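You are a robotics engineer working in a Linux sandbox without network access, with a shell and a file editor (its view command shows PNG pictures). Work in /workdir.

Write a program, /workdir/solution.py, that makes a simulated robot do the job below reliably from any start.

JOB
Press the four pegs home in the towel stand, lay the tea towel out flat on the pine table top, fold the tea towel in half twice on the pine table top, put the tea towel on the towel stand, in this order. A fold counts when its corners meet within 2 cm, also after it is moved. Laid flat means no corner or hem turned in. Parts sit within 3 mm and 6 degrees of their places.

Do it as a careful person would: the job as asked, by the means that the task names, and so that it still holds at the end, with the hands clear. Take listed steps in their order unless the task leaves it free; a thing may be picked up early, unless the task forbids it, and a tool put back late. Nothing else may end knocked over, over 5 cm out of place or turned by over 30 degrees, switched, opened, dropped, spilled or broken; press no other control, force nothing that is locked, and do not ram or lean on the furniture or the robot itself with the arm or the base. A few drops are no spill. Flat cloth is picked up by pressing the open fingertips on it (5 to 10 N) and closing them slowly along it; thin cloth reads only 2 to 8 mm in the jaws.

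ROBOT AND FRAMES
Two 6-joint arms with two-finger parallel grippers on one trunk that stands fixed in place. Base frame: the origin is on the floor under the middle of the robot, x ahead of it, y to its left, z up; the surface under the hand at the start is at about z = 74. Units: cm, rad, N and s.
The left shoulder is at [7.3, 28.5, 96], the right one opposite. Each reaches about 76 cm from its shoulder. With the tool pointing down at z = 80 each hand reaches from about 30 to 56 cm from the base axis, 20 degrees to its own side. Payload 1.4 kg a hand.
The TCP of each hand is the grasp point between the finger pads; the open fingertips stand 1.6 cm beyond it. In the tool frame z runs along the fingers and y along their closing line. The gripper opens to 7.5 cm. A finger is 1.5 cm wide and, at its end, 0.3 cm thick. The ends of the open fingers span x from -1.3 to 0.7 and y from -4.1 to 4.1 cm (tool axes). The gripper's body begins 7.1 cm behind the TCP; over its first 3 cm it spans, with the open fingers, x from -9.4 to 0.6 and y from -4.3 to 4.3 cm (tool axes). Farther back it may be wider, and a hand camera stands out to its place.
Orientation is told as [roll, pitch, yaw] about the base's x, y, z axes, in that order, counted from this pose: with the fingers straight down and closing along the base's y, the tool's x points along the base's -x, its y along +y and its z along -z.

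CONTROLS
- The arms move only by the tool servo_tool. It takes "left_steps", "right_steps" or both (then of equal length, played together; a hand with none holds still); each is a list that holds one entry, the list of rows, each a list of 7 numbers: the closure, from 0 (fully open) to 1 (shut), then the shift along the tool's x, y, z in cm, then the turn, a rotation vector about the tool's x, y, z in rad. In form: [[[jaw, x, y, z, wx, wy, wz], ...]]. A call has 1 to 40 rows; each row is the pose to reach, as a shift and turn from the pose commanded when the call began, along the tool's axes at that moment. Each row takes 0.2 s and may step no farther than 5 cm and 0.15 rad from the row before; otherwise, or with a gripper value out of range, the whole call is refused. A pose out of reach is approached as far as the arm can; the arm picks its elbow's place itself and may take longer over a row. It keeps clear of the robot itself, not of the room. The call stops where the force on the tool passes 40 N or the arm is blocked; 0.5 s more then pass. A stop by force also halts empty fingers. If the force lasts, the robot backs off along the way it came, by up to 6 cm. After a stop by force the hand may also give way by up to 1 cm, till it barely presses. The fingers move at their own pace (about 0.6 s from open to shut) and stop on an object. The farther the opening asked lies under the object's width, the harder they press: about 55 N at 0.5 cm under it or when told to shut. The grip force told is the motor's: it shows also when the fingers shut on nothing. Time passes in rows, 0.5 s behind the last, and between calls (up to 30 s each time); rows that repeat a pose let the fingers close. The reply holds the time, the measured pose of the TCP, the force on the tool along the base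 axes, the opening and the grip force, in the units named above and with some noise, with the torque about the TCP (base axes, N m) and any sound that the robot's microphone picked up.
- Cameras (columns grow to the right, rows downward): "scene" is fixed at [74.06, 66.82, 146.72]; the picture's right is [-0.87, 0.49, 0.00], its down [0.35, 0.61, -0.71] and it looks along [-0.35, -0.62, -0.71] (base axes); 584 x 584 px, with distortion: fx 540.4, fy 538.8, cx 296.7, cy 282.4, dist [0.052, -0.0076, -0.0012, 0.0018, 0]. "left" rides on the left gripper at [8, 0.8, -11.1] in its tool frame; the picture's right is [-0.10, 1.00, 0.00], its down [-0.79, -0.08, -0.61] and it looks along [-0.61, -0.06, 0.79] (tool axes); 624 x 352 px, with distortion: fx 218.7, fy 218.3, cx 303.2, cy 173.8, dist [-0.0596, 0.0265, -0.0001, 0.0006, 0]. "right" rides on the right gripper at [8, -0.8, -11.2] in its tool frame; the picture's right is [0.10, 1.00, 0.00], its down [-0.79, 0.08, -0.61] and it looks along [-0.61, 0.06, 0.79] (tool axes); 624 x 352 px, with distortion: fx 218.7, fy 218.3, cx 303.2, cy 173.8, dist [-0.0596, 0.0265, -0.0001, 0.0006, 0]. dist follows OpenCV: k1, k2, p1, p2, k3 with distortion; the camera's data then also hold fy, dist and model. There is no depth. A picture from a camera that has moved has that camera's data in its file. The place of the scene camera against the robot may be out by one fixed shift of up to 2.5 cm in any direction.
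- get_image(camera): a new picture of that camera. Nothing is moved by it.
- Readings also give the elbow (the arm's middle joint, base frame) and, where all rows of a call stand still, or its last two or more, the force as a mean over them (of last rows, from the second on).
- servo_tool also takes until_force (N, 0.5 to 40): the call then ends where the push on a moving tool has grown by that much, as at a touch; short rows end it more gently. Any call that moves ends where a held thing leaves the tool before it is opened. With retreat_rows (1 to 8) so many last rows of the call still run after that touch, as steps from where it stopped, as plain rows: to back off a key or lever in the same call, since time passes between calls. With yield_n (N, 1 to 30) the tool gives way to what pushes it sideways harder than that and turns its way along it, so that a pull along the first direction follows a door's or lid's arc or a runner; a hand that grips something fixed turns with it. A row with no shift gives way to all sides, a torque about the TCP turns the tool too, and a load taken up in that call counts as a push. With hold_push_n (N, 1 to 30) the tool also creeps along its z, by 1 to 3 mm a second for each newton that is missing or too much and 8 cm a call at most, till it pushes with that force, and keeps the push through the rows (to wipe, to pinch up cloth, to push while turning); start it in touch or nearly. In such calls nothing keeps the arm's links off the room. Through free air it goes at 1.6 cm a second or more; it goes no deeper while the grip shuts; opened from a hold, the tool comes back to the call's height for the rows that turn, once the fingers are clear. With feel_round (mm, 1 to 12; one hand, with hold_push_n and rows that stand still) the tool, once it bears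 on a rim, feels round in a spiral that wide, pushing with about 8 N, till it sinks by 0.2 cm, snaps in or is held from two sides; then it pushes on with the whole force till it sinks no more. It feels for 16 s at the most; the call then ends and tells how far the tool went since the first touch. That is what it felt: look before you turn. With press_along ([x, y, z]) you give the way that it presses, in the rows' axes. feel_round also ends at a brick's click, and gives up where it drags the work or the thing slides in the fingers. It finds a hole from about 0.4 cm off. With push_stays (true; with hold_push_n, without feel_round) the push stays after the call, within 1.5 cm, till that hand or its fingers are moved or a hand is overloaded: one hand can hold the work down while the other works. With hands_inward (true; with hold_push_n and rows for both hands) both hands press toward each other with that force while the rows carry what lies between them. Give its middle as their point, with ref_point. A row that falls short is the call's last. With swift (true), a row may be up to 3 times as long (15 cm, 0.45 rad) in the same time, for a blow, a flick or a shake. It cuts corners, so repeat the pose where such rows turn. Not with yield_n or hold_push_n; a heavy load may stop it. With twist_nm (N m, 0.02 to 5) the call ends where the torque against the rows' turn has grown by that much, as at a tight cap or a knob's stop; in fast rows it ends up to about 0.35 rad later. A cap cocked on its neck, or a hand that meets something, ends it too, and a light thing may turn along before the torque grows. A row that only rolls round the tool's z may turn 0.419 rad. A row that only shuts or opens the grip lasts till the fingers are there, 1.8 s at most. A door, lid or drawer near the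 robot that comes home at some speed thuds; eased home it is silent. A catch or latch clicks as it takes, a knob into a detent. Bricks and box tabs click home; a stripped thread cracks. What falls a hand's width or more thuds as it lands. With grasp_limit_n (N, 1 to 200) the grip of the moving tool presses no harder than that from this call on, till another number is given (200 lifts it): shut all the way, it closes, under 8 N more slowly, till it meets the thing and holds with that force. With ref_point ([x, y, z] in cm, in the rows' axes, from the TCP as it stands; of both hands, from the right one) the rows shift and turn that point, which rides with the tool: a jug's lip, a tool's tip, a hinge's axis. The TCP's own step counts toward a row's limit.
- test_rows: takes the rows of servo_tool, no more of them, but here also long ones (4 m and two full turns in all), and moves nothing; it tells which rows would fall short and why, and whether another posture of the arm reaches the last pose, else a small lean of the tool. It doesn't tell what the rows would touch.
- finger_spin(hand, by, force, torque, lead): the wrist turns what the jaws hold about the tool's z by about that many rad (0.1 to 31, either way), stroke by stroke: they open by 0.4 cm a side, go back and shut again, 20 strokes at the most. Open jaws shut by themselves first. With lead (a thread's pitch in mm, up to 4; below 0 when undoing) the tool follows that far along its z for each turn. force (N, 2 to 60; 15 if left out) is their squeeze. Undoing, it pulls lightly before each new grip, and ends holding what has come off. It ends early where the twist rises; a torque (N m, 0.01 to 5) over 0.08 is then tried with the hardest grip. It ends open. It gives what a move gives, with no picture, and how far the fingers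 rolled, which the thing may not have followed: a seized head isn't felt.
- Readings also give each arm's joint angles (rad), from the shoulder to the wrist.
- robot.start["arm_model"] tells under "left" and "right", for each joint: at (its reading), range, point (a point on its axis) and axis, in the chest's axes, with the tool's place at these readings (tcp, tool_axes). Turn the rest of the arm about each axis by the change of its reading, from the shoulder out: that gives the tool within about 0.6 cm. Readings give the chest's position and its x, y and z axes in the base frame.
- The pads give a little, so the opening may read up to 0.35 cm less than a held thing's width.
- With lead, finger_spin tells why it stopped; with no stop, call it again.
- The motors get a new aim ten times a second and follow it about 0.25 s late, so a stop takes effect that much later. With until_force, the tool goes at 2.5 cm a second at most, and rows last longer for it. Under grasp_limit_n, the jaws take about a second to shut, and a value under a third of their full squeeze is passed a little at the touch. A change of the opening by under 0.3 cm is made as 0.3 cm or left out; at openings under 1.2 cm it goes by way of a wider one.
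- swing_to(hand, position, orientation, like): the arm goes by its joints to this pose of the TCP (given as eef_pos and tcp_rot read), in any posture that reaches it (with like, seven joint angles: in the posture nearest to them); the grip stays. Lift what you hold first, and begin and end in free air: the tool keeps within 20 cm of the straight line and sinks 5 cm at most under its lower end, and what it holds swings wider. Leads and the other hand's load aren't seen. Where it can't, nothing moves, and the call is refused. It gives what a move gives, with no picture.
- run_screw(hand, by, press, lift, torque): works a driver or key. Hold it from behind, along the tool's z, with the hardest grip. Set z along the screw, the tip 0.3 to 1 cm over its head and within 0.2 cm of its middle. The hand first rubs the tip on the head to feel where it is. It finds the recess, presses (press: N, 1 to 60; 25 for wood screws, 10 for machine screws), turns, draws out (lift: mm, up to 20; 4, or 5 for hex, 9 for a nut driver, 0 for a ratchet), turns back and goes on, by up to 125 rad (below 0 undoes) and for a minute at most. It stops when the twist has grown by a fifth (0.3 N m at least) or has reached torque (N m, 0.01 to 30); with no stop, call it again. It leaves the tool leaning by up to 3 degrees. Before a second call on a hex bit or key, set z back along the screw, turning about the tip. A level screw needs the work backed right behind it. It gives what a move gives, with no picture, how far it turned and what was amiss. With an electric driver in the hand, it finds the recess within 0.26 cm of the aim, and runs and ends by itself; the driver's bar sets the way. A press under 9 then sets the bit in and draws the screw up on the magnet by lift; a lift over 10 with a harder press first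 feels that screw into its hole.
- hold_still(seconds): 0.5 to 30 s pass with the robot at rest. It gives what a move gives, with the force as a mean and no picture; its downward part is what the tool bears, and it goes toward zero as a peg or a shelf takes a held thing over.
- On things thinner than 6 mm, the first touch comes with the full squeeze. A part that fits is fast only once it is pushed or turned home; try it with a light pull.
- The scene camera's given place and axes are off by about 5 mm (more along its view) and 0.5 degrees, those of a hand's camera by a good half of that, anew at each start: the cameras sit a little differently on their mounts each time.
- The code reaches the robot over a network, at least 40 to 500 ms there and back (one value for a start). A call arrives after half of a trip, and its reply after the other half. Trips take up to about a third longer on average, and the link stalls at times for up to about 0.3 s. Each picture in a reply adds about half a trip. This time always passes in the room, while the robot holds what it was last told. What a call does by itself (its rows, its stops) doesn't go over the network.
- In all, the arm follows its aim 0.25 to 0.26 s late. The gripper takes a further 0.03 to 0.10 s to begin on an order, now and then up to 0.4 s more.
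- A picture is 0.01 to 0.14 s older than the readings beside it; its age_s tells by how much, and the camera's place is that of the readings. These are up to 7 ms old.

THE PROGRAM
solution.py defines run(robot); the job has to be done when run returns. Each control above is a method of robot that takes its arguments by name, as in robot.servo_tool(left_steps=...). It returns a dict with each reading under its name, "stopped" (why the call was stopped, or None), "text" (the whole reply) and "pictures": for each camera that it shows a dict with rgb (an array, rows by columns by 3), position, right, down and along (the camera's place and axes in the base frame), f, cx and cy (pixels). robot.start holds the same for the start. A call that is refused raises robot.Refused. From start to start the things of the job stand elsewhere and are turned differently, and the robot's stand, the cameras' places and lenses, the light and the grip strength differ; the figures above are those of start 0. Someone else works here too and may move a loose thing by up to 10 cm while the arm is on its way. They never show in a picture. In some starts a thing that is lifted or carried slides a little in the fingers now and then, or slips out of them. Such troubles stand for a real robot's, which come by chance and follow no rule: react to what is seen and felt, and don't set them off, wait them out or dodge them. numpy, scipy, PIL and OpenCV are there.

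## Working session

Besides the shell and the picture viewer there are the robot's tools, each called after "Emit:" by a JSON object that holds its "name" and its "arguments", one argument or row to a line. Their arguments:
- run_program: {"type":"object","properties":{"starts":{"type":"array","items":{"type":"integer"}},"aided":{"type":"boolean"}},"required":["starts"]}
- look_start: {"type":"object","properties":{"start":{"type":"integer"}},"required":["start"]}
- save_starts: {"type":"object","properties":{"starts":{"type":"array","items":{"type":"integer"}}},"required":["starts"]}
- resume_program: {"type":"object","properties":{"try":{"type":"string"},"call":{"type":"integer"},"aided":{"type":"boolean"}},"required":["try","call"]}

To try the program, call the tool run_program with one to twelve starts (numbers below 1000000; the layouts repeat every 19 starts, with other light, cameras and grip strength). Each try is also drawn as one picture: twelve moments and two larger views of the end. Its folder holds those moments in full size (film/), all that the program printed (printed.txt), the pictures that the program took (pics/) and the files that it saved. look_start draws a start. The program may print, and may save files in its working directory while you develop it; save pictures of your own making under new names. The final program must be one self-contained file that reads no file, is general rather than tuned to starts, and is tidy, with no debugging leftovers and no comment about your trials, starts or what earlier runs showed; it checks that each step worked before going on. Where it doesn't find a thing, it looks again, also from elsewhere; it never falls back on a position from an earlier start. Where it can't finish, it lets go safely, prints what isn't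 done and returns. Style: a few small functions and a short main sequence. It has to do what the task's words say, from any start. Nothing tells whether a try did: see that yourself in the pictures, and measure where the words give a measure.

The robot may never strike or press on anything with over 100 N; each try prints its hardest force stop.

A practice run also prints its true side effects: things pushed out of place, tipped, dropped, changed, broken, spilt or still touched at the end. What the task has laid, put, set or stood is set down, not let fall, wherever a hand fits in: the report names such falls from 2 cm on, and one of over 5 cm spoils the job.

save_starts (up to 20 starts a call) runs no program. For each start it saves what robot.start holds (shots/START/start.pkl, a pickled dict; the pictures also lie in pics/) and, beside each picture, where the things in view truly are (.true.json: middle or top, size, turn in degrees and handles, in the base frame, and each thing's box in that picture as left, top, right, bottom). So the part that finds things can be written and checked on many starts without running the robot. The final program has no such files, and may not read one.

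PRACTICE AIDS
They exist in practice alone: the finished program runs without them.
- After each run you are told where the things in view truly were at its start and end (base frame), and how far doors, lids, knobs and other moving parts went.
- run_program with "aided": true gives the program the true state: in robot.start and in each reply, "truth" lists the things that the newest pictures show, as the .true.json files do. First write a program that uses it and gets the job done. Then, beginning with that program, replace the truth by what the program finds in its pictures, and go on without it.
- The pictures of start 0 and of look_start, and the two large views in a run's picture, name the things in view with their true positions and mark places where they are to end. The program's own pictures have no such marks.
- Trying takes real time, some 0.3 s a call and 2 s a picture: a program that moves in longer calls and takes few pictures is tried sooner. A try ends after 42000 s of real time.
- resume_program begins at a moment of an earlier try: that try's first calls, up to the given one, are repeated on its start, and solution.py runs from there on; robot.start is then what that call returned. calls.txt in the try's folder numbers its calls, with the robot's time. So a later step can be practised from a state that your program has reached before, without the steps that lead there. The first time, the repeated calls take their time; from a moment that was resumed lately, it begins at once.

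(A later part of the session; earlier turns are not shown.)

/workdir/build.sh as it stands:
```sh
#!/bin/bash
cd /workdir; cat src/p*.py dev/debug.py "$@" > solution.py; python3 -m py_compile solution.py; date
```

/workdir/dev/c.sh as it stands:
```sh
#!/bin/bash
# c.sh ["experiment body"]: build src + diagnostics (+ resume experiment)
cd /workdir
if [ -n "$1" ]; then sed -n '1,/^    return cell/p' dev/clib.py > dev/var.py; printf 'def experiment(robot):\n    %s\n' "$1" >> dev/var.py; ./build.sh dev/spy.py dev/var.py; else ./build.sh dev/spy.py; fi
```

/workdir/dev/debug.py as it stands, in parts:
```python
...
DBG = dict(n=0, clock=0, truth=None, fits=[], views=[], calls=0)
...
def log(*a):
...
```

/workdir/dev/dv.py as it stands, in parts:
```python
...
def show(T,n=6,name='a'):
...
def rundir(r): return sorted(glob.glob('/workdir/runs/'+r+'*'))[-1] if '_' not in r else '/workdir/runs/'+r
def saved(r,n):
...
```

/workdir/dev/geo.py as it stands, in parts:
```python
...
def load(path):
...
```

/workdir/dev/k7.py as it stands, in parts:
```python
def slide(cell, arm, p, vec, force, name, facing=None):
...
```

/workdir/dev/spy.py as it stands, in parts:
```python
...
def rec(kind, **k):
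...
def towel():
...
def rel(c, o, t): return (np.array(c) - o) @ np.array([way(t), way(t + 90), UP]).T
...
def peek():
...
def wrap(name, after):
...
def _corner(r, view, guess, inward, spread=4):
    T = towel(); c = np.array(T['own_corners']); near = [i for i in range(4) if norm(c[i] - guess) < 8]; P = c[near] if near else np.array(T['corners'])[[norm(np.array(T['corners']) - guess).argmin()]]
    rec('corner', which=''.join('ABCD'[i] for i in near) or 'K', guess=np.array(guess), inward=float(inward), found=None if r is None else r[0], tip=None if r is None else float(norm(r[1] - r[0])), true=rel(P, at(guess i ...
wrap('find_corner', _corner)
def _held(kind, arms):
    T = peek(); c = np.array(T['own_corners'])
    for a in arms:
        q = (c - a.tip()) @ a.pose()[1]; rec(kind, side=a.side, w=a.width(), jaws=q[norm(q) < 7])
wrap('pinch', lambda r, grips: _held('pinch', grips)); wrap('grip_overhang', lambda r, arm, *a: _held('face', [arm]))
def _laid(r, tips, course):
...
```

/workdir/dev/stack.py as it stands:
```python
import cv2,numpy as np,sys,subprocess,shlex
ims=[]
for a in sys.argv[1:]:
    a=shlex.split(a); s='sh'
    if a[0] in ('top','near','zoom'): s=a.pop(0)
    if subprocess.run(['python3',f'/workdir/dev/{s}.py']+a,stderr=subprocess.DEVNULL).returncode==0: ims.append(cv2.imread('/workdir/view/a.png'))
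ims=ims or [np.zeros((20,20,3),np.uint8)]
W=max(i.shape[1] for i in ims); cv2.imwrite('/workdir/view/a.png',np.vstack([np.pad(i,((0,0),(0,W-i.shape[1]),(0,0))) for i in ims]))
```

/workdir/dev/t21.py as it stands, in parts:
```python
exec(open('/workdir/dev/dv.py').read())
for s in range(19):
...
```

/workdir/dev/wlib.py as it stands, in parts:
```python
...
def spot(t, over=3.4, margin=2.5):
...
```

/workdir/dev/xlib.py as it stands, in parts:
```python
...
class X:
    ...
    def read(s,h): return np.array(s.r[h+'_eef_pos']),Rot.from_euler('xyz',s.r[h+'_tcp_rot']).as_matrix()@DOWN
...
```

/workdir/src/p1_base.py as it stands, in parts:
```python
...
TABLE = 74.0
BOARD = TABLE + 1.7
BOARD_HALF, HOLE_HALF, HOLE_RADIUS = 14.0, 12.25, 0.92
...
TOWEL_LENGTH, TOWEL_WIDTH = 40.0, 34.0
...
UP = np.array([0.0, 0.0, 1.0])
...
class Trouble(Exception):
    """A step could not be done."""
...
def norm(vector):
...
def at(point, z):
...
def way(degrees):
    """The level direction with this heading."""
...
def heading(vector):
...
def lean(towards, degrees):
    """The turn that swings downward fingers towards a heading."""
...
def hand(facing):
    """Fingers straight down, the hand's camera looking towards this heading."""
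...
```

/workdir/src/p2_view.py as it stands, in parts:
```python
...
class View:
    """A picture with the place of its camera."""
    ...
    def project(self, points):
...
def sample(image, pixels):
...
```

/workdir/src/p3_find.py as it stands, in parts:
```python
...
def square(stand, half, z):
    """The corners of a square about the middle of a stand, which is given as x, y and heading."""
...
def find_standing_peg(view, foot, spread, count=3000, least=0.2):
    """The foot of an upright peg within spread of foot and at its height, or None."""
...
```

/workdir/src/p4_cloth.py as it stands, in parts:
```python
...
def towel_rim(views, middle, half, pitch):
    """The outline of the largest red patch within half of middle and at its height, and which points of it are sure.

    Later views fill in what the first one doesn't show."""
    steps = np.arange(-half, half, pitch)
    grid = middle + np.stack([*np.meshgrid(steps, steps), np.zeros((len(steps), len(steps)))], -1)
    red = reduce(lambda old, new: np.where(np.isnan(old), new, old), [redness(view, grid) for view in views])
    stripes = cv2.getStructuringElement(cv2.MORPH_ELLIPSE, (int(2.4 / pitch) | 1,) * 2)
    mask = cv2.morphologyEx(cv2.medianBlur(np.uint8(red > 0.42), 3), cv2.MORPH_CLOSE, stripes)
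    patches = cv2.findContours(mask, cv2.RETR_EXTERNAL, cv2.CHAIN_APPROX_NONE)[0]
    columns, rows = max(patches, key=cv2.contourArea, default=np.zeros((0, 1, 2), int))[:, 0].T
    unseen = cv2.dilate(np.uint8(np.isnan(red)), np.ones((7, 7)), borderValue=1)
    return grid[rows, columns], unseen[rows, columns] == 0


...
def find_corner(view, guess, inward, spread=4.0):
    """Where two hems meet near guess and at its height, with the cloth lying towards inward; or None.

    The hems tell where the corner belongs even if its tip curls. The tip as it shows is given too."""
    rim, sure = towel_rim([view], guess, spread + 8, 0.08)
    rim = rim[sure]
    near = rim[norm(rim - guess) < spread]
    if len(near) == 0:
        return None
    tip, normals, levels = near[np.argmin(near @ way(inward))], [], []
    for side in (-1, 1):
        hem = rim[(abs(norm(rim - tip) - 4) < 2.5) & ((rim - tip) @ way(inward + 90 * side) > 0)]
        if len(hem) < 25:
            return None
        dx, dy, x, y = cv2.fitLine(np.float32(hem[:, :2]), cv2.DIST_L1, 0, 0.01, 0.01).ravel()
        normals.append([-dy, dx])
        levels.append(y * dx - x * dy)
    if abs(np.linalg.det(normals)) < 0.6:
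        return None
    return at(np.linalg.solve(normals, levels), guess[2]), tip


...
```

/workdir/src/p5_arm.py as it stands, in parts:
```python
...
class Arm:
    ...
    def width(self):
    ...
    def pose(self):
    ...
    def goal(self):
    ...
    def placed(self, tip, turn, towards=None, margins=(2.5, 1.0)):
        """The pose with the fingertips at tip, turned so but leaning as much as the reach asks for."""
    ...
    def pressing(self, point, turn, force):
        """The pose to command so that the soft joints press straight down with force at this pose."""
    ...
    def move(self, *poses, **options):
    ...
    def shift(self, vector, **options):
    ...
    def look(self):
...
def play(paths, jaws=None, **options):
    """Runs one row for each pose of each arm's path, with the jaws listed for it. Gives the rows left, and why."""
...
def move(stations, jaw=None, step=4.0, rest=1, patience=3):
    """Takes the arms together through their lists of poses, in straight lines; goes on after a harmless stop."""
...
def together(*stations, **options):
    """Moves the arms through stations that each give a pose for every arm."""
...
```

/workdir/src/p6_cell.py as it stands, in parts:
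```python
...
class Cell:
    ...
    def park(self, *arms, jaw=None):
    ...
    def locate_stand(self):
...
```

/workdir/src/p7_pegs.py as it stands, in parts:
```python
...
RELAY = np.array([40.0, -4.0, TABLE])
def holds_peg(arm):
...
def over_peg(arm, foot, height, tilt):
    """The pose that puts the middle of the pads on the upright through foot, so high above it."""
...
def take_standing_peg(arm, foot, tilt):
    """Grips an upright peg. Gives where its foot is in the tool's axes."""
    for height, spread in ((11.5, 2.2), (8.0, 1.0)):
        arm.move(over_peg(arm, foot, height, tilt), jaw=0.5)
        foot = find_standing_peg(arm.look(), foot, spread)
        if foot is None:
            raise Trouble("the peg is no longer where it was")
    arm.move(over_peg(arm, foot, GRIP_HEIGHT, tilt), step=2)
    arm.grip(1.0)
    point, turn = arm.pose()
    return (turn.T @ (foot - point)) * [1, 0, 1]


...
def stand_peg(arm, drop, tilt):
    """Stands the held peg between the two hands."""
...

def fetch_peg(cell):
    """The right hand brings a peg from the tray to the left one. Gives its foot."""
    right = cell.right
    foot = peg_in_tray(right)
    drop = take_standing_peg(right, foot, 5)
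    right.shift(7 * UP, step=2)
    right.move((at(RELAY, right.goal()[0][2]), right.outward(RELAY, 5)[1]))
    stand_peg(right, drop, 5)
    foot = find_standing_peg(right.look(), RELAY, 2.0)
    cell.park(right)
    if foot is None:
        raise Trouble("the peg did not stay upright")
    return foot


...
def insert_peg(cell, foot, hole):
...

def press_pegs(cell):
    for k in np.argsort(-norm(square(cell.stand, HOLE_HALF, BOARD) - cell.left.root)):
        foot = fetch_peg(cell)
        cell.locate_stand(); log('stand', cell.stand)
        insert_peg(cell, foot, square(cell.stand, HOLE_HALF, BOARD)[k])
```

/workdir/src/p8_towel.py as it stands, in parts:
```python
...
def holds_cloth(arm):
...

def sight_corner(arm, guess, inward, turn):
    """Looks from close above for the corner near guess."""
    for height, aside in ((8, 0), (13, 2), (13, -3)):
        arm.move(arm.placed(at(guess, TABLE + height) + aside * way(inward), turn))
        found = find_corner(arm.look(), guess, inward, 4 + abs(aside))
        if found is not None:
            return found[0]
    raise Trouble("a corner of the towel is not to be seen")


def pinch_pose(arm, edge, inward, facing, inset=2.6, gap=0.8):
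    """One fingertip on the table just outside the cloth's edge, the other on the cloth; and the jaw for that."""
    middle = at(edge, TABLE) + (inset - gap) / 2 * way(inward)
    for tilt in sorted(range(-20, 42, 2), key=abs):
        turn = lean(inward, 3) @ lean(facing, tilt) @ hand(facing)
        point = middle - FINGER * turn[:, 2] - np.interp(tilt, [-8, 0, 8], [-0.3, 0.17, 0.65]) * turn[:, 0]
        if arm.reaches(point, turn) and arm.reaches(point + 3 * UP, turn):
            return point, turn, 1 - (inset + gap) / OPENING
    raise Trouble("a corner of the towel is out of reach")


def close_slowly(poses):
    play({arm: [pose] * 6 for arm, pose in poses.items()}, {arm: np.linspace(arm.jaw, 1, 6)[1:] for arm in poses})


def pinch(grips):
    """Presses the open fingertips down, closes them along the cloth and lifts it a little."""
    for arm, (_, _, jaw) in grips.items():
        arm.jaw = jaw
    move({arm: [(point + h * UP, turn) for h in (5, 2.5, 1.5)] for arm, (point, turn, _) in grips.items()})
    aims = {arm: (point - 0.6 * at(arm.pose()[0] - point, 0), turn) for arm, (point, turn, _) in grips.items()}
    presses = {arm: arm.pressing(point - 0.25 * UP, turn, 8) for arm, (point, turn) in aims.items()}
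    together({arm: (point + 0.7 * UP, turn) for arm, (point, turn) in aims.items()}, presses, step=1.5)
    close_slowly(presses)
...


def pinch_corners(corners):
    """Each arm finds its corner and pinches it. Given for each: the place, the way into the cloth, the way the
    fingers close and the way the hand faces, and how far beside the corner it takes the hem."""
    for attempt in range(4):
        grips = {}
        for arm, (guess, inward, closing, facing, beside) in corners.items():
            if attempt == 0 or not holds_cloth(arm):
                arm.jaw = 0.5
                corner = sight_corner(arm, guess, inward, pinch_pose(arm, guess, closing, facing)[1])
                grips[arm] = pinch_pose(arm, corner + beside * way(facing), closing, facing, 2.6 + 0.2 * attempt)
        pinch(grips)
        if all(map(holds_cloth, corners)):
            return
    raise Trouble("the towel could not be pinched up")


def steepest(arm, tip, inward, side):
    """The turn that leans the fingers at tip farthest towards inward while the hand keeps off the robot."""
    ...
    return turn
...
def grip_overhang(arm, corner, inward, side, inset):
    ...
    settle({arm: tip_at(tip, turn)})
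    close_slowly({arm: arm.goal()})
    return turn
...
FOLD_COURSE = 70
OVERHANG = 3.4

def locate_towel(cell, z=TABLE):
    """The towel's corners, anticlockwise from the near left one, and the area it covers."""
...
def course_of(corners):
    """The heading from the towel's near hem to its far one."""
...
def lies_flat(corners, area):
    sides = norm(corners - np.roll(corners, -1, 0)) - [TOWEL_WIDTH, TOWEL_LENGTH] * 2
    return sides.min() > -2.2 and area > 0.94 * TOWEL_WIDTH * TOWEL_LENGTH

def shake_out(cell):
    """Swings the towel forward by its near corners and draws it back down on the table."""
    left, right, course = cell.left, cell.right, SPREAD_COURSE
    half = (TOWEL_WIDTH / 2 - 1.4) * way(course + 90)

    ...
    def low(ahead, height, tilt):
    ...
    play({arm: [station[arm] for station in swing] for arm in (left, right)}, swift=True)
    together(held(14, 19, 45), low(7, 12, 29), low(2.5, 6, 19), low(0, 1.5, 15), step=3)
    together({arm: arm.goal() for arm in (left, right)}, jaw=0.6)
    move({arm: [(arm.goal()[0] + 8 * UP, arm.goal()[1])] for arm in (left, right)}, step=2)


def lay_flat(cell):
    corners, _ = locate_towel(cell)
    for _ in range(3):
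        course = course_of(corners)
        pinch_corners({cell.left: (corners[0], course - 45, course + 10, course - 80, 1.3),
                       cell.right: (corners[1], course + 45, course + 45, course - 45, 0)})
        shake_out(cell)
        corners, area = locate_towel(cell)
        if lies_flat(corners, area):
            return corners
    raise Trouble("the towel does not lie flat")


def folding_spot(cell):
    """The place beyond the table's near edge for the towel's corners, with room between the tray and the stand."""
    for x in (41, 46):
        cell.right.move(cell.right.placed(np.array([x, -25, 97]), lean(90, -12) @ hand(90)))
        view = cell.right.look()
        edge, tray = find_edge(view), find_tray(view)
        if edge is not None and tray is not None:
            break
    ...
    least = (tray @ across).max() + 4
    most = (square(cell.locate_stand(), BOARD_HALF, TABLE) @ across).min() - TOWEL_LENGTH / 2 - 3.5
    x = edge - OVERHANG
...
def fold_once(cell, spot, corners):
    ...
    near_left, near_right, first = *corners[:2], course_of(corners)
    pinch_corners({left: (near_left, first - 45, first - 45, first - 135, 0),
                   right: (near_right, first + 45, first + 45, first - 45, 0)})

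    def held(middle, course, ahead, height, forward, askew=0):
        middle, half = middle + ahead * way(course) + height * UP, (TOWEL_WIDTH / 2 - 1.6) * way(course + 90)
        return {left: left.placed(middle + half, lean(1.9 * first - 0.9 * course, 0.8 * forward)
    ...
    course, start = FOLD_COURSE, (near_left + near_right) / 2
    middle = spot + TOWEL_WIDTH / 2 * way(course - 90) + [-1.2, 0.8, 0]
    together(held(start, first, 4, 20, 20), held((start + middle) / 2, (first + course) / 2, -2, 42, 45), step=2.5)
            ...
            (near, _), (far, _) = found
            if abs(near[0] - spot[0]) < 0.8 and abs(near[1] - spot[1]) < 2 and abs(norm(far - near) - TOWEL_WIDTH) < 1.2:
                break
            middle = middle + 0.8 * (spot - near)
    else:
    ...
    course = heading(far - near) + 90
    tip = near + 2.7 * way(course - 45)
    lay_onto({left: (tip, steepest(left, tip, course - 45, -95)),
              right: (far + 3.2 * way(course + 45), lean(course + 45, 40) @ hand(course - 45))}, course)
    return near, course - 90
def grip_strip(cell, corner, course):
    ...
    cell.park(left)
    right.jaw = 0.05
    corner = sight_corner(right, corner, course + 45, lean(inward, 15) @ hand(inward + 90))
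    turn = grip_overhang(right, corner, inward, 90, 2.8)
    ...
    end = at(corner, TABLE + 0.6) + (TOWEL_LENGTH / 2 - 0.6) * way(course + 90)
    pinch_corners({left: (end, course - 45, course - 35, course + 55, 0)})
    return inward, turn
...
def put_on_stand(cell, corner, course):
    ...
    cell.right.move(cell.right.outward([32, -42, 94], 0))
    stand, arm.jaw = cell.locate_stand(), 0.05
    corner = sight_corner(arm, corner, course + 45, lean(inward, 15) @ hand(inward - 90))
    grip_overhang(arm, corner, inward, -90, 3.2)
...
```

View /workdir/view/a.png

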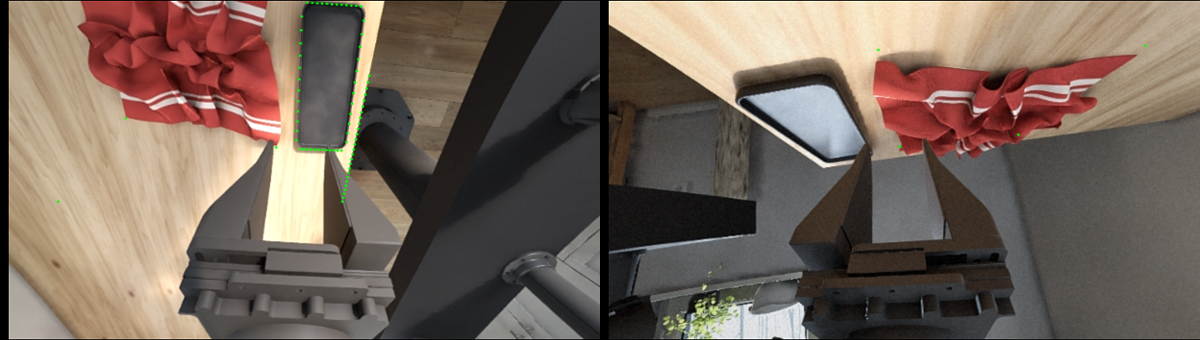

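```bash
cd /workdir; python3 - <<'E'
s=open('src/p8_towel.py').read()
a=s.index("def sight_corner"); b=s.index("def pinch_pose")
s=s[:a]+'''def sight_corner(arm, guess, inward, facing):
    """Looks from straight above for the corner near guess. Gives where its hems meet, and its tip."""
    for height, aside in ((8, 0), (13, 2), (13, -3)):
        tip = at(guess, TABLE + height) + 3 * way(facing) + (1 + aside) * way(inward)
        arm.move(arm.placed(tip, lean(facing, -10) @ hand(facing), margins=[1.0]), jaw=0.5)
        found = find_corner(arm.look(), guess, inward, 4 + abs(aside))
        if found is not None:
            return found
    raise Trouble("a corner of the towel is not to be seen")


'''+s[b:]
a=s.index("def pinch_corners"); b=s.index("def steepest")
s=s[:a]+'''def pinch_corners(corners):
    """Each arm finds its corner and pinches it. Given for each: the place, the way into the cloth, the facing."""
    for attempt in range(4):
        pinch({arm: pinch_pose(arm, sight_corner(arm, guess, inward, facing)[0], inward, facing, 2.6 + 0.2 * attempt)
               for arm, (guess, inward, facing) in corners.items() if attempt == 0 or not holds_cloth(arm)})
        if all(map(holds_cloth, corners)):
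            return
    raise Trouble("the towel could not be pinched up")


'''+s[b:]
s=s.replace("""    together({arm: arm.goal() for arm in (left, right)}, jaw=0.6)
    move({arm: [(arm.goal()[0] + 8 * UP, arm.goal()[1])] for arm in (left, right)}, step=2)
""","")
a=s.index("def lay_flat"); b=s.index("def folding_spot")
s=s[:a]+'''def lay_flat(cell):
    left, right = cell.left, cell.right
    corners, _ = locate_towel(cell)
    for _ in range(4):
        course = course_of(corners)
        near_left = sight_corner(right, corners[0], course - 45, course + 20)[1]
        near_right = sight_corner(right, corners[1], course + 45, course - 45)[1]
        pinch({left: pinch_pose(left, near_left + 1.3 * way(course - 90), course + 10, course - 80, gap=1.0),
               right: pinch_pose(right, near_right, course + 50, course - 40)})
        if holds_cloth(left) and holds_cloth(right):
            shake_out(cell)
        together({arm: arm.goal() for arm in (left, right)}, jaw=0.6)
        together({arm: (arm.goal()[0] + 8 * UP, arm.goal()[1]) for arm in (left, right)}, step=2)
        corners, area = locate_towel(cell)
        if lies_flat(corners, area):
            return corners
    raise Trouble("the towel does not lie flat")


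'''+s[b:]
s=s.replace("""    pinch_corners({left: (near_left, first - 45, first - 45, first - 135, 0),
                   right: (near_right, first + 45, first + 45, first - 45, 0)})""","""    pinch_corners({left: (near_left, first - 45, first - 135), right: (near_right, first + 45, first - 45)})""")
s=s.replace("""    right.jaw = 0.05
    corner = sight_corner(right, corner, course + 45, lean(inward, 15) @ hand(inward + 90))""","""    corner, _ = sight_corner(right, corner, course + 45, inward + 90)""")
s=s.replace("{left: (end, course - 45, course - 35, course + 55, 0)}","{left: (end, course - 35, course + 55)}")
s=s.replace("""    stand, arm.jaw = cell.locate_stand(), 0.05
    corner = sight_corner(arm, corner, course + 45, lean(inward, 15) @ hand(inward - 90))""","""    stand = cell.locate_stand()
    corner, _ = sight_corner(arm, corner, course + 45, inward - 90)""")
s=s.replace("cell.locate_stand(), 0.05","cell.locate_stand()")
s=s.replace("""    move({arm: [(point + h * UP, turn) for h in (5, 2.5, 1.5)]""","""    move({arm: [(point + h * UP, turn) for h in (6, 2.5, 1.5)]""")
open('src/p8_towel.py','w').write(s)
s=open('src/p4_cloth.py').read()
s=s.replace("""    if abs(np.linalg.det(normals)) < 0.6:
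        return None
    return at(np.linalg.solve(normals, levels), guess[2]), tip""","""    return at(np.linalg.solve(normals, levels), guess[2]) if abs(np.linalg.det(normals)) > 0.6 else tip, tip""")
open('src/p4_cloth.py','w').write(s)
s=open('dev/spy.py').read()
s=s.replace("guess=np.array(guess), inward=float(inward), found=None if r is None else r[0], tip=None if r is None else float(norm(r[1] - r[0]))","inward=round(float(inward)), found=None if r is None else r[0][:2], tip=None if r is None else rel(r[1], r[0], inward)[:2]"); open('dev/spy.py','w').write(s)
E
dev/c.sh "cell = resumed(robot, 0); towel_stages(cell)"
```

```text
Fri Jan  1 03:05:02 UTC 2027
```

Emit:
{"name": "resume_program", "arguments": {
  "try": "019_start0",
  "call": 180,
  "aided": true
}}

```text
start 0: the program ran to its end; ended at 425 s after 95 calls; force stops 0; side effects: none; picture: runs/065_start0/film.png
truly, at the start (base frame, cm): towel stand middle [47.8, 27.0, 74.8], turned -93.0 degrees; pine peg middle [35.9, -19.9, 77.4], turned -88.0 degrees; pine peg middle [36.2, -25.0, 77.4], turned -88.0 degrees; pine peg middle [36.4, -30.2, 77.4], turned -88.0 degrees; pine peg middle [36.6, -35.4, 77.4], turned -88.0 degrees; tea towel middle [58.4, -30.1, 75.2], its own corners [[44.1, -16.2, 74.1], [46.0, -40.5, 74.1], [71.2, -42.8, 74.1], [70.9, -19.5, 74.1]], 48% lying open; pine table top top [69.5, 40.0, 74.0], turned -90.0 degrees; towel stand top [47.8, 27.0, 75.7], turned -93.0 degrees; peg tray middle [36.3, -27.6, 74.6], turned -88.0 degrees
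truly, at the end (base frame, cm): towel stand middle [47.9, 27.0, 74.8], turned -94.0 degrees; pine peg middle [59.3, 14.1, 77.5], turned -38.0 degrees; pine peg middle [34.9, 15.6, 77.5], turned -42.0 degrees; pine peg middle [60.8, 38.5, 77.5], turned 0.0 degrees; pine peg middle [36.4, 40.0, 77.5], turned 28.0 degrees; tea towel middle [45.5, -3.2, 74.3], its own corners [[27.3, -7.4, 74.7], [58.3, -15.9, 75.0], [59.5, -17.3, 74.1], [26.7, -8.7, 73.0]], 54% lying open; pine table top top [69.5, 40.0, 74.0], turned -90.0 degrees; towel stand top [47.9, 27.0, 75.7], turned -94.0 degrees; peg tray middle [36.3, -27.7, 74.6], turned -88.0 degrees
<run_path>.Trouble: a corner of the towel is not to be seen
real s 313
```

```bash
cd /workdir; cat runs/065_start0/data.jsonl | tr -d '"' | tail -n +4; grep -E '!!|spy|Trouble|Error' runs/065_start0/log.txt | tail -8 | cut -c1-200
```

```text
{kind: corner, n: 4, c: 9, which: A, inward: -51, found: [43.87, -16.63], tip: [-0.21, 0.55], true: [[-0.19, 0.46, 0.1]]}
{kind: corner, n: 5, c: 11, which: B, inward: 39, found: [45.5, -40.63], tip: [0.38, -0.01], true: [[0.47, -0.22, 0.1]]}
{kind: pinch, n: 6, c: 16, side: left, w: 0.06, jaws: [[0.72, -0.06, 0.15]]}
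{kind: pinch, n: 6, c: 16, side: right, w: 0.13, jaws: [[-0.57, -0.01, -0.9]]}
{kind: flat, n: 8, c: 21, ok: false, seen: [23.15, 25.43, 23.0, 27.83], area: 0.47, open: 0.49, top: 4.5, sides: [24.3, 26.18, 23.3, 27.99], z: [1.6, 0.6, 0.1, 0.1]}
{kind: corner, n: 9, c: 23, which: A, inward: -48, found: [43.4, -17.05], tip: [-0.42, 0.27], true: [[-0.53, 0.08, 1.6]]}
{kind: corner, n: 10, c: 25, which: B, inward: 42, found: [44.47, -41.07], tip: [0.52, -0.16], true: [[0.65, -0.23, 0.6]]}
{kind: pinch, n: 11, c: 30, side: left, w: 0.15, jaws: [[1.03, -0.07, -0.87]]}
{kind: pinch, n: 11, c: 30, side: right, w: 0.18, jaws: [[0.29, -0.06, -1.42]]}
{kind: flat, n: 13, c: 38, ok: false, seen: [32.28, 37.04, 33.44, 39.82], area: 0.95, open: 1.0, top: 1.2, sides: [31.35, 39.55, 33.94, 39.68], z: [0.9, 0.1, 0.1, 0.1]}
{kind: corner, n: 14, c: 40, which: A, inward: -38, found: [41.68, -5.42], tip: [-0.13, -0.22], true: [[-0.09, -0.67, 0.9]]}
{kind: corner, n: 15, c: 42, which: B, inward: 52, found: [45.63, -37.98], tip: [0.44, 0.83], true: [[0.45, 1.02, 0.1]]}
{kind: pinch, n: 16, c: 47, side: left, w: 0.18, jaws: [[1.51, 0.08, 0.1]]}
{kind: pinch, n: 16, c: 47, side: right, w: 0.15, jaws: [[-0.15, -0.09, -1.46]]}
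{kind: flat, n: 19, c: 58, ok: true, seen: [32.8, 39.62, 34.1, 39.29], area: 0.95, open: 1.0, top: 1.0, sides: [32.61, 39.79, 34.01, 39.45], z: [0.5, 1.0, 0.1, 0.1]}
{kind: corner, n: 20, c: 60, which: A, inward: -32, found: [41.87, -6.14], tip: [-0.46, -0.37], true: [[-0.82, 0.24, 0.5]]}
{kind: corner, n: 21, c: 62, which: B, inward: 58, found: [48.62, -37.87], tip: [0.41, 0.23], true: [[0.42, 0.4, 1.0]]}
{kind: pinch, n: 22, c: 67, side: left, w: 0.17, jaws: [[-0.21, -0.34, -1.29]]}
{kind: pinch, n: 22, c: 67, side: right, w: 0.15, jaws: [[0.09, 0.0, -1.07]]}
{kind: corner, n: 23, c: 71, which: D, inward: 25, found: [26.93, -8.7], tip: [0.55, 0.09], true: [[0.72, 0.66, -0.3]]}
{kind: corner, n: 24, c: 72, which: C, inward: 115, found: [60.87, -15.49], tip: [0.18, 0.11], true: [[0.23, 0.52, 0.1]]}
{kind: corner, n: 25, c: 75, which: D, inward: 25, found: [25.89, -7.37], tip: [0.84, 0.52], true: [[0.91, -0.68, -2.5]]}
{kind: corner, n: 26, c: 76, which: C, inward: 115, found: [59.1, -16.32], tip: [0.24, -0.02], true: [[0.28, 0.31, 0.1]]}
{kind: fold1, n: 29, c: 88, AD: [1.41, -0.24, 1.7], BC: [1.04, 1.52, 0.9], D: [26.7, -8.7, -1.0], course: 74.91}
{kind: corner, n: 30, c: 91, which: AD, inward: 30, found: null, tip: null, true: [[1.21, -0.73, 0.7], [0.04, -1.56, -1.0]]}
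{kind: corner, n: 31, c: 93, which: AD, inward: 30, found: null, tip: null, true: [[1.21, -0.73, 0.7], [0.04, -1.56, -1.0]]}
{kind: corner, n: 32, c: 95, which: AD, inward: 30, found: null, tip: null, true: [[1.21, -0.73, 0.7], [0.04, -1.56, -1.0]]}
    raise Trouble("a corner of the towel is not to be seen")
<run_path>.Trouble: a corner of the towel is not to be seen
```

```bash
cd /workdir; cat > dev/cv.py <<'E'
# cv.py RUN ns size [radius]: corner looks, rectified about the corner (x up, y left); green truth, blue found
exec(open('/workdir/dev/dv.py').read())
size=int(sys.argv[3]); rad=float(sys.argv[4]) if len(sys.argv)>4 else 7; T=[]
items=[(r,int(n)) for r in sys.argv[1].split(',') for n in sys.argv[2].split(',')] if sys.argv[2]!='-' else [(x.split(':')[0],int(x.split(':')[1])) for x in sys.argv[1].split(',')]
for r,n in items:
    v=saved(r,n); J=[json.loads(l) for l in open(rundir(r)+'/data.jsonl')]; j=[x for x in J if x['n']==n and x['kind']=='corner']
    c=np.array([t for t in v.truth if t['name']=='tea towel'][0]['own_corners'])
    if j and j[0]['found']: o=np.array(j[0]['found']+[74.])
    else: o=at(c[norm(c-v.pose[0]).argmin()],74)
    s=np.linspace(rad,-rad,size); G=o+np.stack([s[:,None]+0*s,s[None]+0*s[:,None],0*s[None]*s[:,None]],-1)
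    im=np.nan_to_num(sample(v.rgb,v.project(G))).astype(np.uint8); hid=np.nan_to_num(sample(v.hidden.astype(np.float32),v.project(G)))>0.5; im[hid]=im[hid]//2
    px=lambda p:tuple(int(x) for x in ((rad-(p-o)[1::-1])/2/rad*size*16))
    for k in range(4): cv2.circle(im,px(v.slide(c[k],74)),30,(0,255,0),-1,cv2.LINE_AA,4); cv2.putText(im,'ABCD'[k],tuple(x//16+3 for x in px(v.slide(c[k],74))),0,0.35,(0,200,0))
    if j and j[0]['found']: cv2.circle(im,px(o),30,(0,60,255),-1,cv2.LINE_AA,4)
    cv2.putText(im,r[-4:]+':'+v.name[:5],(3,13),0,0.42,(0,90,255),1,cv2.LINE_AA); T.append(im)
show(T,min(len(T),1200//size))
E
sed -i "s/('top','near','zoom')/('top','near','zoom','cv')/" dev/stack.py; python3 dev/stack.py "cv 065_start0 4,5,14,15,20,21,23,24,25,26,30,31 200" "065_start0 13,25,30 400 full"
```

```text
(no output)
```

View /workdir/view/a.png

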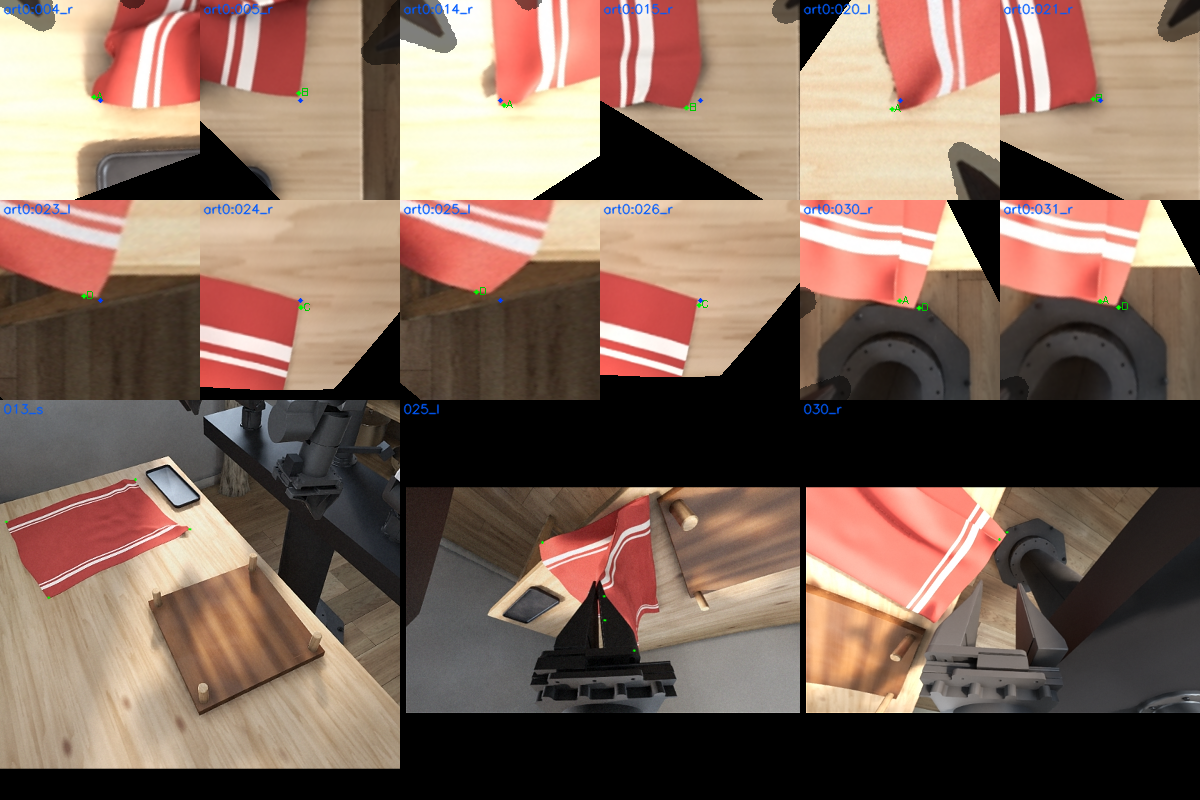

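```bash
cd /workdir; grep -h '"grip' runs/031_start*/data.jsonl runs/032_start0/data.jsonl runs/057*/data.jsonl | tr -d '"' | cut -c1-130 | head -14; cat > dev/t22.py <<'E'
exec(open('/workdir/dev/dv.py').read())
import random; random.seed(1)
F=[f for f in glob.glob('/workdir/runs/0[36][0-5]_*/v*.pkl')]; random.shuffle(F); out=[]
for f in F[:400]:
    v=View.__new__(View); v.__dict__.update(pickle.load(open(f,'rb'))); v.rgb=v.rgb.astype(np.float32)
    r,g,b=np.moveaxis(cv2.GaussianBlur(v.rgb,(0,0),0.6)+12,-1,0); im=np.log(r*b/g**2)[v.hidden==0]; base=np.percentile(im,30); im=im-base
    red=im[im>0.2]
    if len(red)>3000: out.append([base,np.median(red),np.percentile(red,15),((im>0.15)&(im<0.3)).sum()/len(red),'scene' in f])
out=np.array(out)
for k in (0,1): print(np.percentile(out[out[:,4]==k][:,:4],[0,5,50,95,100],axis=0).T.round(2).tolist())
E
python3 dev/t22.py
```

```text
{kind: grip, n_try: 0, ri: 3.6, w: [0.16, 0.23], rel: [[-0.15, 0.85, -0.02], [0.24, -0.17, 0.12]], n: 10}
{kind: grip2, n_try: 0, li: 3.6, ri: 3.0, w: [0.2, 0.2], rel: [[-0.25, 0.13, 1.98], [0.32, -0.08, 0.86]], n: 21}
{kind: grip, n_try: 0, ri: 2.8, w: [0.8, 0.17], rel: [[-0.81, 1.92, 0.5], [0.4, -0.44, 0.96]], n: 10}
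{kind: grip2, n_try: 0, li: 2.8, ri: 2.4, w: [0.17, 0.17], rel: [[-0.35, 0.01, 0.46], [0.21, -0.24, 2.02]], n: 21}
{kind: grip, n_try: 0, ri: 2.8, w: [0.27, 0.18], rel: [[-0.14, 1.82, -0.33], [-0.31, 0.09, 1.31]], n: 10}
{kind: grip2, n_try: 0, li: 3.6, ri: 2.4, w: [0.21, 0.19], rel: [[-0.44, -0.18, 1.9], [-0.24, 0.24, 1.43]], n: 21}
{kind: grip, n_try: 0, ri: 3.6, w: [0.23, 0.21], rel: [[-0.5, 1.7, 1.26], [-0.43, 0.2, 1.99]], n: 10}
{kind: grip2, n_try: 0, li: 2.8, ri: 2.4, w: [0.19, 0.19], rel: [[-0.16, 0.17, 0.13], [-0.06, 0.01, 1.43]], n: 21}
{kind: grip, n_try: 0, ri: 3.6, w: [0.24, 0.24], rel: [[-0.3, 1.45, 1.69], [0.29, -0.05, 0.08]], n: 10}
{kind: grip2, n_try: 0, li: 2.8, ri: 2.4, w: [0.19, 0.19], rel: [[0.04, 0.23, 0.79], [0.25, -0.14, 0.59]], n: 21}
{kind: grip, n_try: 0, ri: 2.8, w: [0.25, 0.18], rel: [[-0.23, 1.67, 1.78], [0.67, -0.67, 1.2]], n: 10}
{kind: grip2, n_try: 0, li: 2.8, ri: 3.0, w: [0.2, 0.2], rel: [[0.08, 0.22, 0.62], [-0.24, 0.28, 2.0]], n: 21}
{kind: grip, n_try: 0, w: [0.22, 0.18], rel: [[-0.28, 1.63, -0.04], [0.12, -0.1, 1.4]], n: 2}
{kind: grip2, n_try: 0, w: [0.17, 0.2], rel: [[-0.21, 0.39, 0.59], [0.76, -0.92, 1.43]], n: 8}
[[-0.07, -0.07, -0.04, -0.0, 0.03], [0.37, 0.4, 0.77, 0.88, 0.93], [0.23, 0.26, 0.57, 0.78, 0.83], [0.01, 0.02, 0.08, 0.41, 0.51]]
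[[-0.09, -0.09, -0.05, -0.04, -0.04], [0.34, 0.5, 0.8, 0.87, 0.89], [0.22, 0.24, 0.43, 0.63, 0.68], [0.07, 0.08, 0.4, 1.05, 1.33]]
```

```bash
cd /workdir
python3 - <<'E'
s=open('src/p4_cloth.py').read()
s=s.replace("""    mask = cv2.morphologyEx(cv2.medianBlur(np.uint8(red > 0.42), 3), cv2.MORPH_CLOSE, stripes)""","""    limit = max(0.55 * np.median(np.append(red[red > 0.3], 0.3)), 0.24)
    mask = cv2.morphologyEx(cv2.medianBlur(np.uint8(red > limit), 3), cv2.MORPH_CLOSE, stripes)""")
open('src/p4_cloth.py','w').write(s)
s=open('src/p8_towel.py').read()
a=s.index("def pinch(grips)"); b=s.index("def steepest")
s=s[:a]+'''def pinch(arm, point, turn, jaw):
    """Presses the open fingertips down, closes them along the cloth and lifts it a little."""
    arm.move(*((point + h * UP, turn) for h in (6, 2.5, 1.5)), jaw=jaw)
    point = point - 0.6 * at(arm.pose()[0] - point, 0)
    press = arm.pressing(point - 0.3 * UP, turn, 8)
    arm.move((point + 0.7 * UP, turn), press, step=1.5)
    close_slowly(arm, press)
    arm.move((point + 2 * UP, turn), step=2, jaw=1.0)
    return holds_cloth(arm)


def pinch_corner(arm, guess, inward, facing):
    for inset in (2.7, 2.9, 3.1, 2.7):
        corner, _ = sight_corner(arm, guess, inward, facing)
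        if pinch(arm, *pinch_pose(arm, corner, inward, facing, inset)):
            return
    raise Trouble("the towel could not be pinched up")


'''+s[b:]
s=s.replace('''def close_slowly(poses):
    play({arm: [pose] * 6 for arm, pose in poses.items()}, {arm: np.linspace(arm.jaw, 1, 6)[1:] for arm in poses})''','''def close_slowly(arm, pose):
    play({arm: [pose] * 6}, {arm: np.linspace(arm.jaw, 1, 6)[1:]})''').replace("close_slowly({arm: arm.goal()})","close_slowly(arm, arm.goal())")
s=s.replace("inset=2.6, gap=0.8)","inset, gap=0.8)")
a=s.index("def lay_flat"); b=s.index("def folding_spot")
s=s[:a]+'''def take_gathered(cell, corners):
    """Both hands take the near corners. The left one, at the end of its reach, takes the hem beside its corner."""
    left, right, course = cell.left, cell.right, course_of(corners)
    for inset in (2.8, 3.0, 3.2, 2.8):
        _, tip = sight_corner(right, corners[0], course - 45, course + 20)
        cell.park(right)
        if pinch(left, *pinch_pose(left, tip + 1.6 * way(course - 90), course + 10, course - 80, inset, 1.0)):
            return pinch_corner(right, corners[1], course + 50, course - 40)
        cell.park(left)
    raise Trouble("the towel could not be pinched up")


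def lay_flat(cell):
    corners, _ = locate_towel(cell)
    for _ in range(3):
        take_gathered(cell, corners)
        shake_out(cell)
        corners, area = locate_towel(cell)
        if lies_flat(corners, area):
            return corners
    raise Trouble("the towel does not lie flat")


'''+s[b:]
s=s.replace("""low(0, 1.5, 15), step=3)
""","""low(0, 1.5, 15), step=3)
    together({arm: arm.goal() for arm in (left, right)}, jaw=0.6)
    together({arm: (arm.goal()[0] + 8 * UP, arm.goal()[1]) for arm in (left, right)}, step=2)
""")
s=s.replace("(TOWEL_WIDTH / 2 - 1.4) * way(course + 90)","(TOWEL_WIDTH / 2 - 1.2) * way(course + 90)").replace("area > 0.94","area > 0.92")
s=s.replace("""    pinch_corners({left: (near_left, first - 45, first - 135), right: (near_right, first + 45, first - 45)})""","""    pinch_corner(left, near_left, first - 45, first - 135)
    left.shift(1.5 * way(first - 45))
    pinch_corner(right, near_right, first + 45, first - 45)""")
s=s.replace("pinch_corners({left: (end, course - 35, course + 55)})","pinch_corner(left, end, course - 35, course + 55)")
s=s.replace("OVERHANG = 3.4","OVERHANG = 2.6").replace("[-1.2, 0.8, 0]","[-1.8, 0.7, 0]").replace("abs(near[0] - spot[0]) < 0.8","abs(near[0] - spot[0]) < 0.7").replace("middle + 0.8 * (spot - near)","middle + 0.6 * (spot - near)")
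s=s.replace("near + 2.7 * way(course - 45)","near + 2.5 * way(course - 45)").replace("far + 3.2 * way(course + 45)","far + 2.0 * way(course + 45)")
s=s.replace("(TOWEL_WIDTH / 2 - 1.6) * way(course + 90)","(TOWEL_WIDTH / 2 - 1.3) * way(course + 90)")
open('src/p8_towel.py','w').write(s)

s=open('src/p7_pegs.py').read()
a=s.index("def press_pegs")
s=s[:a]+'''def stand_back(cell):
    """Puts down what the hands hold, raises them and takes them out of the way."""
    for arm in (cell.left, cell.right):
        with contextlib.suppress(Trouble, cell.robot.Refused):
            point, turn = arm.pose()
            arm.move((at(point, max(point[2], TABLE + 14)), turn), jaw=None if holds_peg(arm) else 0.5, step=2)
            if holds_peg(arm):
                stand_peg(arm, arm.drop, 5 if arm is cell.right else 20)
            cell.park(arm)


def press_pegs(cell):
    empty, failures = list(np.argsort(norm(square(cell.stand, HOLE_HALF, BOARD) - cell.left.root))), 0
    while empty:
        try:
            foot = (peg_at_relay(cell) if failures else None)
            foot = fetch_peg(cell) if foot is None else foot
            insert_peg(cell, foot, square(cell.locate_stand(), HOLE_HALF, BOARD)[empty[-1]])
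            empty.pop()
        except Trouble as trouble:
            log('RETRY', trouble)
            failures += 1
            stand_back(cell)
            if failures > 4:
                raise
'''
s=s.replace('''def fetch_peg(cell):''','''def peg_at_relay(cell):
    cell.right.move(over_peg(cell.right, RELAY, 14, 5), jaw=0.5)
    foot = find_standing_peg(cell.right.look(), RELAY, 4.0, count=8000, least=0.5)
    cell.park(cell.right)
    return foot


def fetch_peg(cell):''')
s=s.replace("""    return (turn.T @ (foot - point)) * [1, 0, 1]""","""    arm.drop = (turn.T @ (foot - point)) * [1, 0, 1]
    return arm.drop""")
open('src/p7_pegs.py','w').write(s)

s=open('dev/spy.py').read()
s=s.replace("wrap('pinch', lambda r, grips: _held('pinch', grips))","wrap('pinch', lambda r, arm, *a: _held('pinch', [arm]))")
s=s.replace("""        q = (c - a.tip()) @ a.pose()[1]; rec(kind, side=a.side, w=a.width(), jaws=q[norm(q) < 7])""","""        a.look(); q = (c - a.tip()) @ a.pose()[1]; rec(kind, side=a.side, w=a.width(), jaws=q[norm(q) < 7], **DBG['before'])""")
s+='''_close = close_slowly
def close_slowly(arm, pose):
    arm.look(); T = towel() or peek(); c = np.array(T['own_corners']); R = arm.pose()[1]; q = rel(c, arm.tip(), heading(-R[:, 0]))
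    DBG['before'] = dict(at=q[norm(q) < 5], roll=round(float(np.degrees(np.arcsin(R[2, 1]))), 1), tilt=round(float(np.degrees(np.arcsin(R[2, 0])))), open=arm.width())
    _close(arm, pose)
'''
open('dev/spy.py','w').write(s)
E
dev/c.sh "cell = resumed(robot, 0); towel_stages(cell)"
```

```text
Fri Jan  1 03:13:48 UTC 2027
```

Emit:
{"name": "resume_program", "arguments": {
  "try": "019_start0",
  "call": 180,
  "aided": true
}}

```text
start 0: the program ran to its end; ended at 398 s after 88 calls; force stops 0; side effects: none; picture: runs/066_start0/film.png
truly, at the start (base frame, cm): towel stand middle [47.8, 27.0, 74.8], turned -93.0 degrees; pine peg middle [35.9, -19.9, 77.4], turned -88.0 degrees; pine peg middle [36.2, -25.0, 77.4], turned -88.0 degrees; pine peg middle [36.4, -30.2, 77.4], turned -88.0 degrees; pine peg middle [36.6, -35.4, 77.4], turned -88.0 degrees; tea towel middle [58.4, -30.1, 75.2], its own corners [[44.1, -16.2, 74.1], [46.0, -40.5, 74.1], [71.2, -42.8, 74.1], [70.9, -19.5, 74.1]], 48% lying open; pine table top top [69.5, 40.0, 74.0], turned -90.0 degrees; towel stand top [47.8, 27.0, 75.7], turned -93.0 degrees; peg tray middle [36.3, -27.6, 74.6], turned -88.0 degrees
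truly, at the end (base frame, cm): towel stand middle [47.9, 27.0, 74.8], turned -94.0 degrees; pine peg middle [59.3, 14.1, 77.5], turned -38.0 degrees; pine peg middle [34.9, 15.6, 77.5], turned -42.0 degrees; pine peg middle [60.8, 38.5, 77.5], turned 0.0 degrees; pine peg middle [36.4, 40.0, 77.5], turned 28.0 degrees; tea towel middle [64.0, -17.2, 74.1], its own corners [[40.5, -5.1, 75.0], [48.1, -37.6, 74.7], [87.0, -29.0, 74.1], [78.6, 3.9, 74.1]], 100% lying open; pine table top top [69.5, 40.0, 74.0], turned -90.0 degrees; towel stand top [47.9, 27.0, 75.7], turned -94.0 degrees; peg tray middle [36.3, -27.7, 74.6], turned -88.0 degrees
<run_path>.Trouble: the towel does not lie flat
real s 363
```

```bash
cd /workdir; cat runs/066_start0/data.jsonl | tr -d '"' | tail -n +4 | sed 's/kind: //; s/, /,/g'; grep -E '!!|spy|Trouble|Error' runs/066_start0/log.txt | tail -8 | cut -c1-200
```

```text
{corner,n: 4,c: 9,which: A,inward: -51,found: [44.96,-16.87],tip: [-1.09,-0.15],true: [[-1.06,-0.25,0.1]]}
{pinch,n: 7,c: 17,side: left,w: 0.2,jaws: [[1.45,0.05,-0.97]],at: [[-1.63,-0.86,-0.67]],roll: 2.9,tilt: -37,open: 3.74}
{corner,n: 8,c: 19,which: B,inward: 44,found: [45.5,-40.68],tip: [0.35,-0.07],true: [[0.41,-0.16,0.1]]}
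{pinch,n: 11,c: 26,side: right,w: 0.15,jaws: [[-0.37,-0.03,-0.78]],at: [[0.2,-0.11,0.13]],roll: 2.6,tilt: 1,open: 3.43}
{flat,n: 13,c: 34,ok: false,seen: [26.63,39.16,28.19,38.71],area: 0.79,open: 1.0,top: 1.1,sides: [33.38,40.03,34.08,39.28],z: [0.9,0.2,0.1,0.1]}
{corner,n: 14,c: 36,which: A,inward: -31,found: [43.61,-4.36],tip: [-1.05,-1.15],true: [[-1.61,-1.6,0.9]]}
{pinch,n: 17,c: 44,side: left,w: 0.2,jaws: [[1.86,0.06,-0.79]],at: [[-2.0,-1.39,0.45]],roll: 4.1,tilt: -11,open: 3.75}
{corner,n: 18,c: 46,which: B,inward: 64,found: [49.06,-37.72],tip: [1.54,1.4],true: [[0.17,0.15,0.2]]}
{pinch,n: 21,c: 53,side: right,w: 0.15,jaws: [[-0.13,0.05,-0.99]],at: [[-0.04,-0.61,0.21]],roll: 2.6,tilt: 0,open: 3.43}
{flat,n: 23,c: 61,ok: false,seen: [26.98,39.15,28.1,38.82],area: 0.79,open: 1.0,top: 1.1,sides: [33.03,39.63,33.92,39.01],z: [1.0,1.1,0.1,0.1]}
{corner,n: 24,c: 63,which: A,inward: -30,found: [40.53,-4.86],tip: [0.02,0.18],true: [[-0.08,-0.32,1.0]]}
{pinch,n: 27,c: 71,side: left,w: 0.21,jaws: [[1.26,0.24,-0.46]],at: [[-1.66,-1.22,0.66]],roll: 2.7,tilt: -10,open: 3.79}
{corner,n: 28,c: 73,which: B,inward: 65,found: [48.29,-37.75],tip: [1.5,1.11],true: [[0.68,0.31,1.1]]}
{pinch,n: 31,c: 80,side: right,w: 0.17,jaws: [[0.05,0.12,-1.55]],at: [[-0.26,-0.16,1.11]],roll: 2.6,tilt: 0,open: 3.44}
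{flat,n: 33,c: 88,ok: false,seen: [26.97,39.4,28.19,38.66],area: 0.79,open: 1.0,top: 1.1,sides: [33.38,39.84,33.96,39.16],z: [1.0,0.7,0.1,0.1]}
 271.2 c14 p5   !! servo_tool None stopped in row 4 (left hand): the held thing left the tool; the commanded pose is now the measured one
 317.5 c41 p15   !! servo_tool None stopped in row 3 (left hand): the held thing left the tool; the commanded pose is now the measured one
    raise Trouble("the towel does not lie flat")
<run_path>.Trouble: the towel does not lie flat
```

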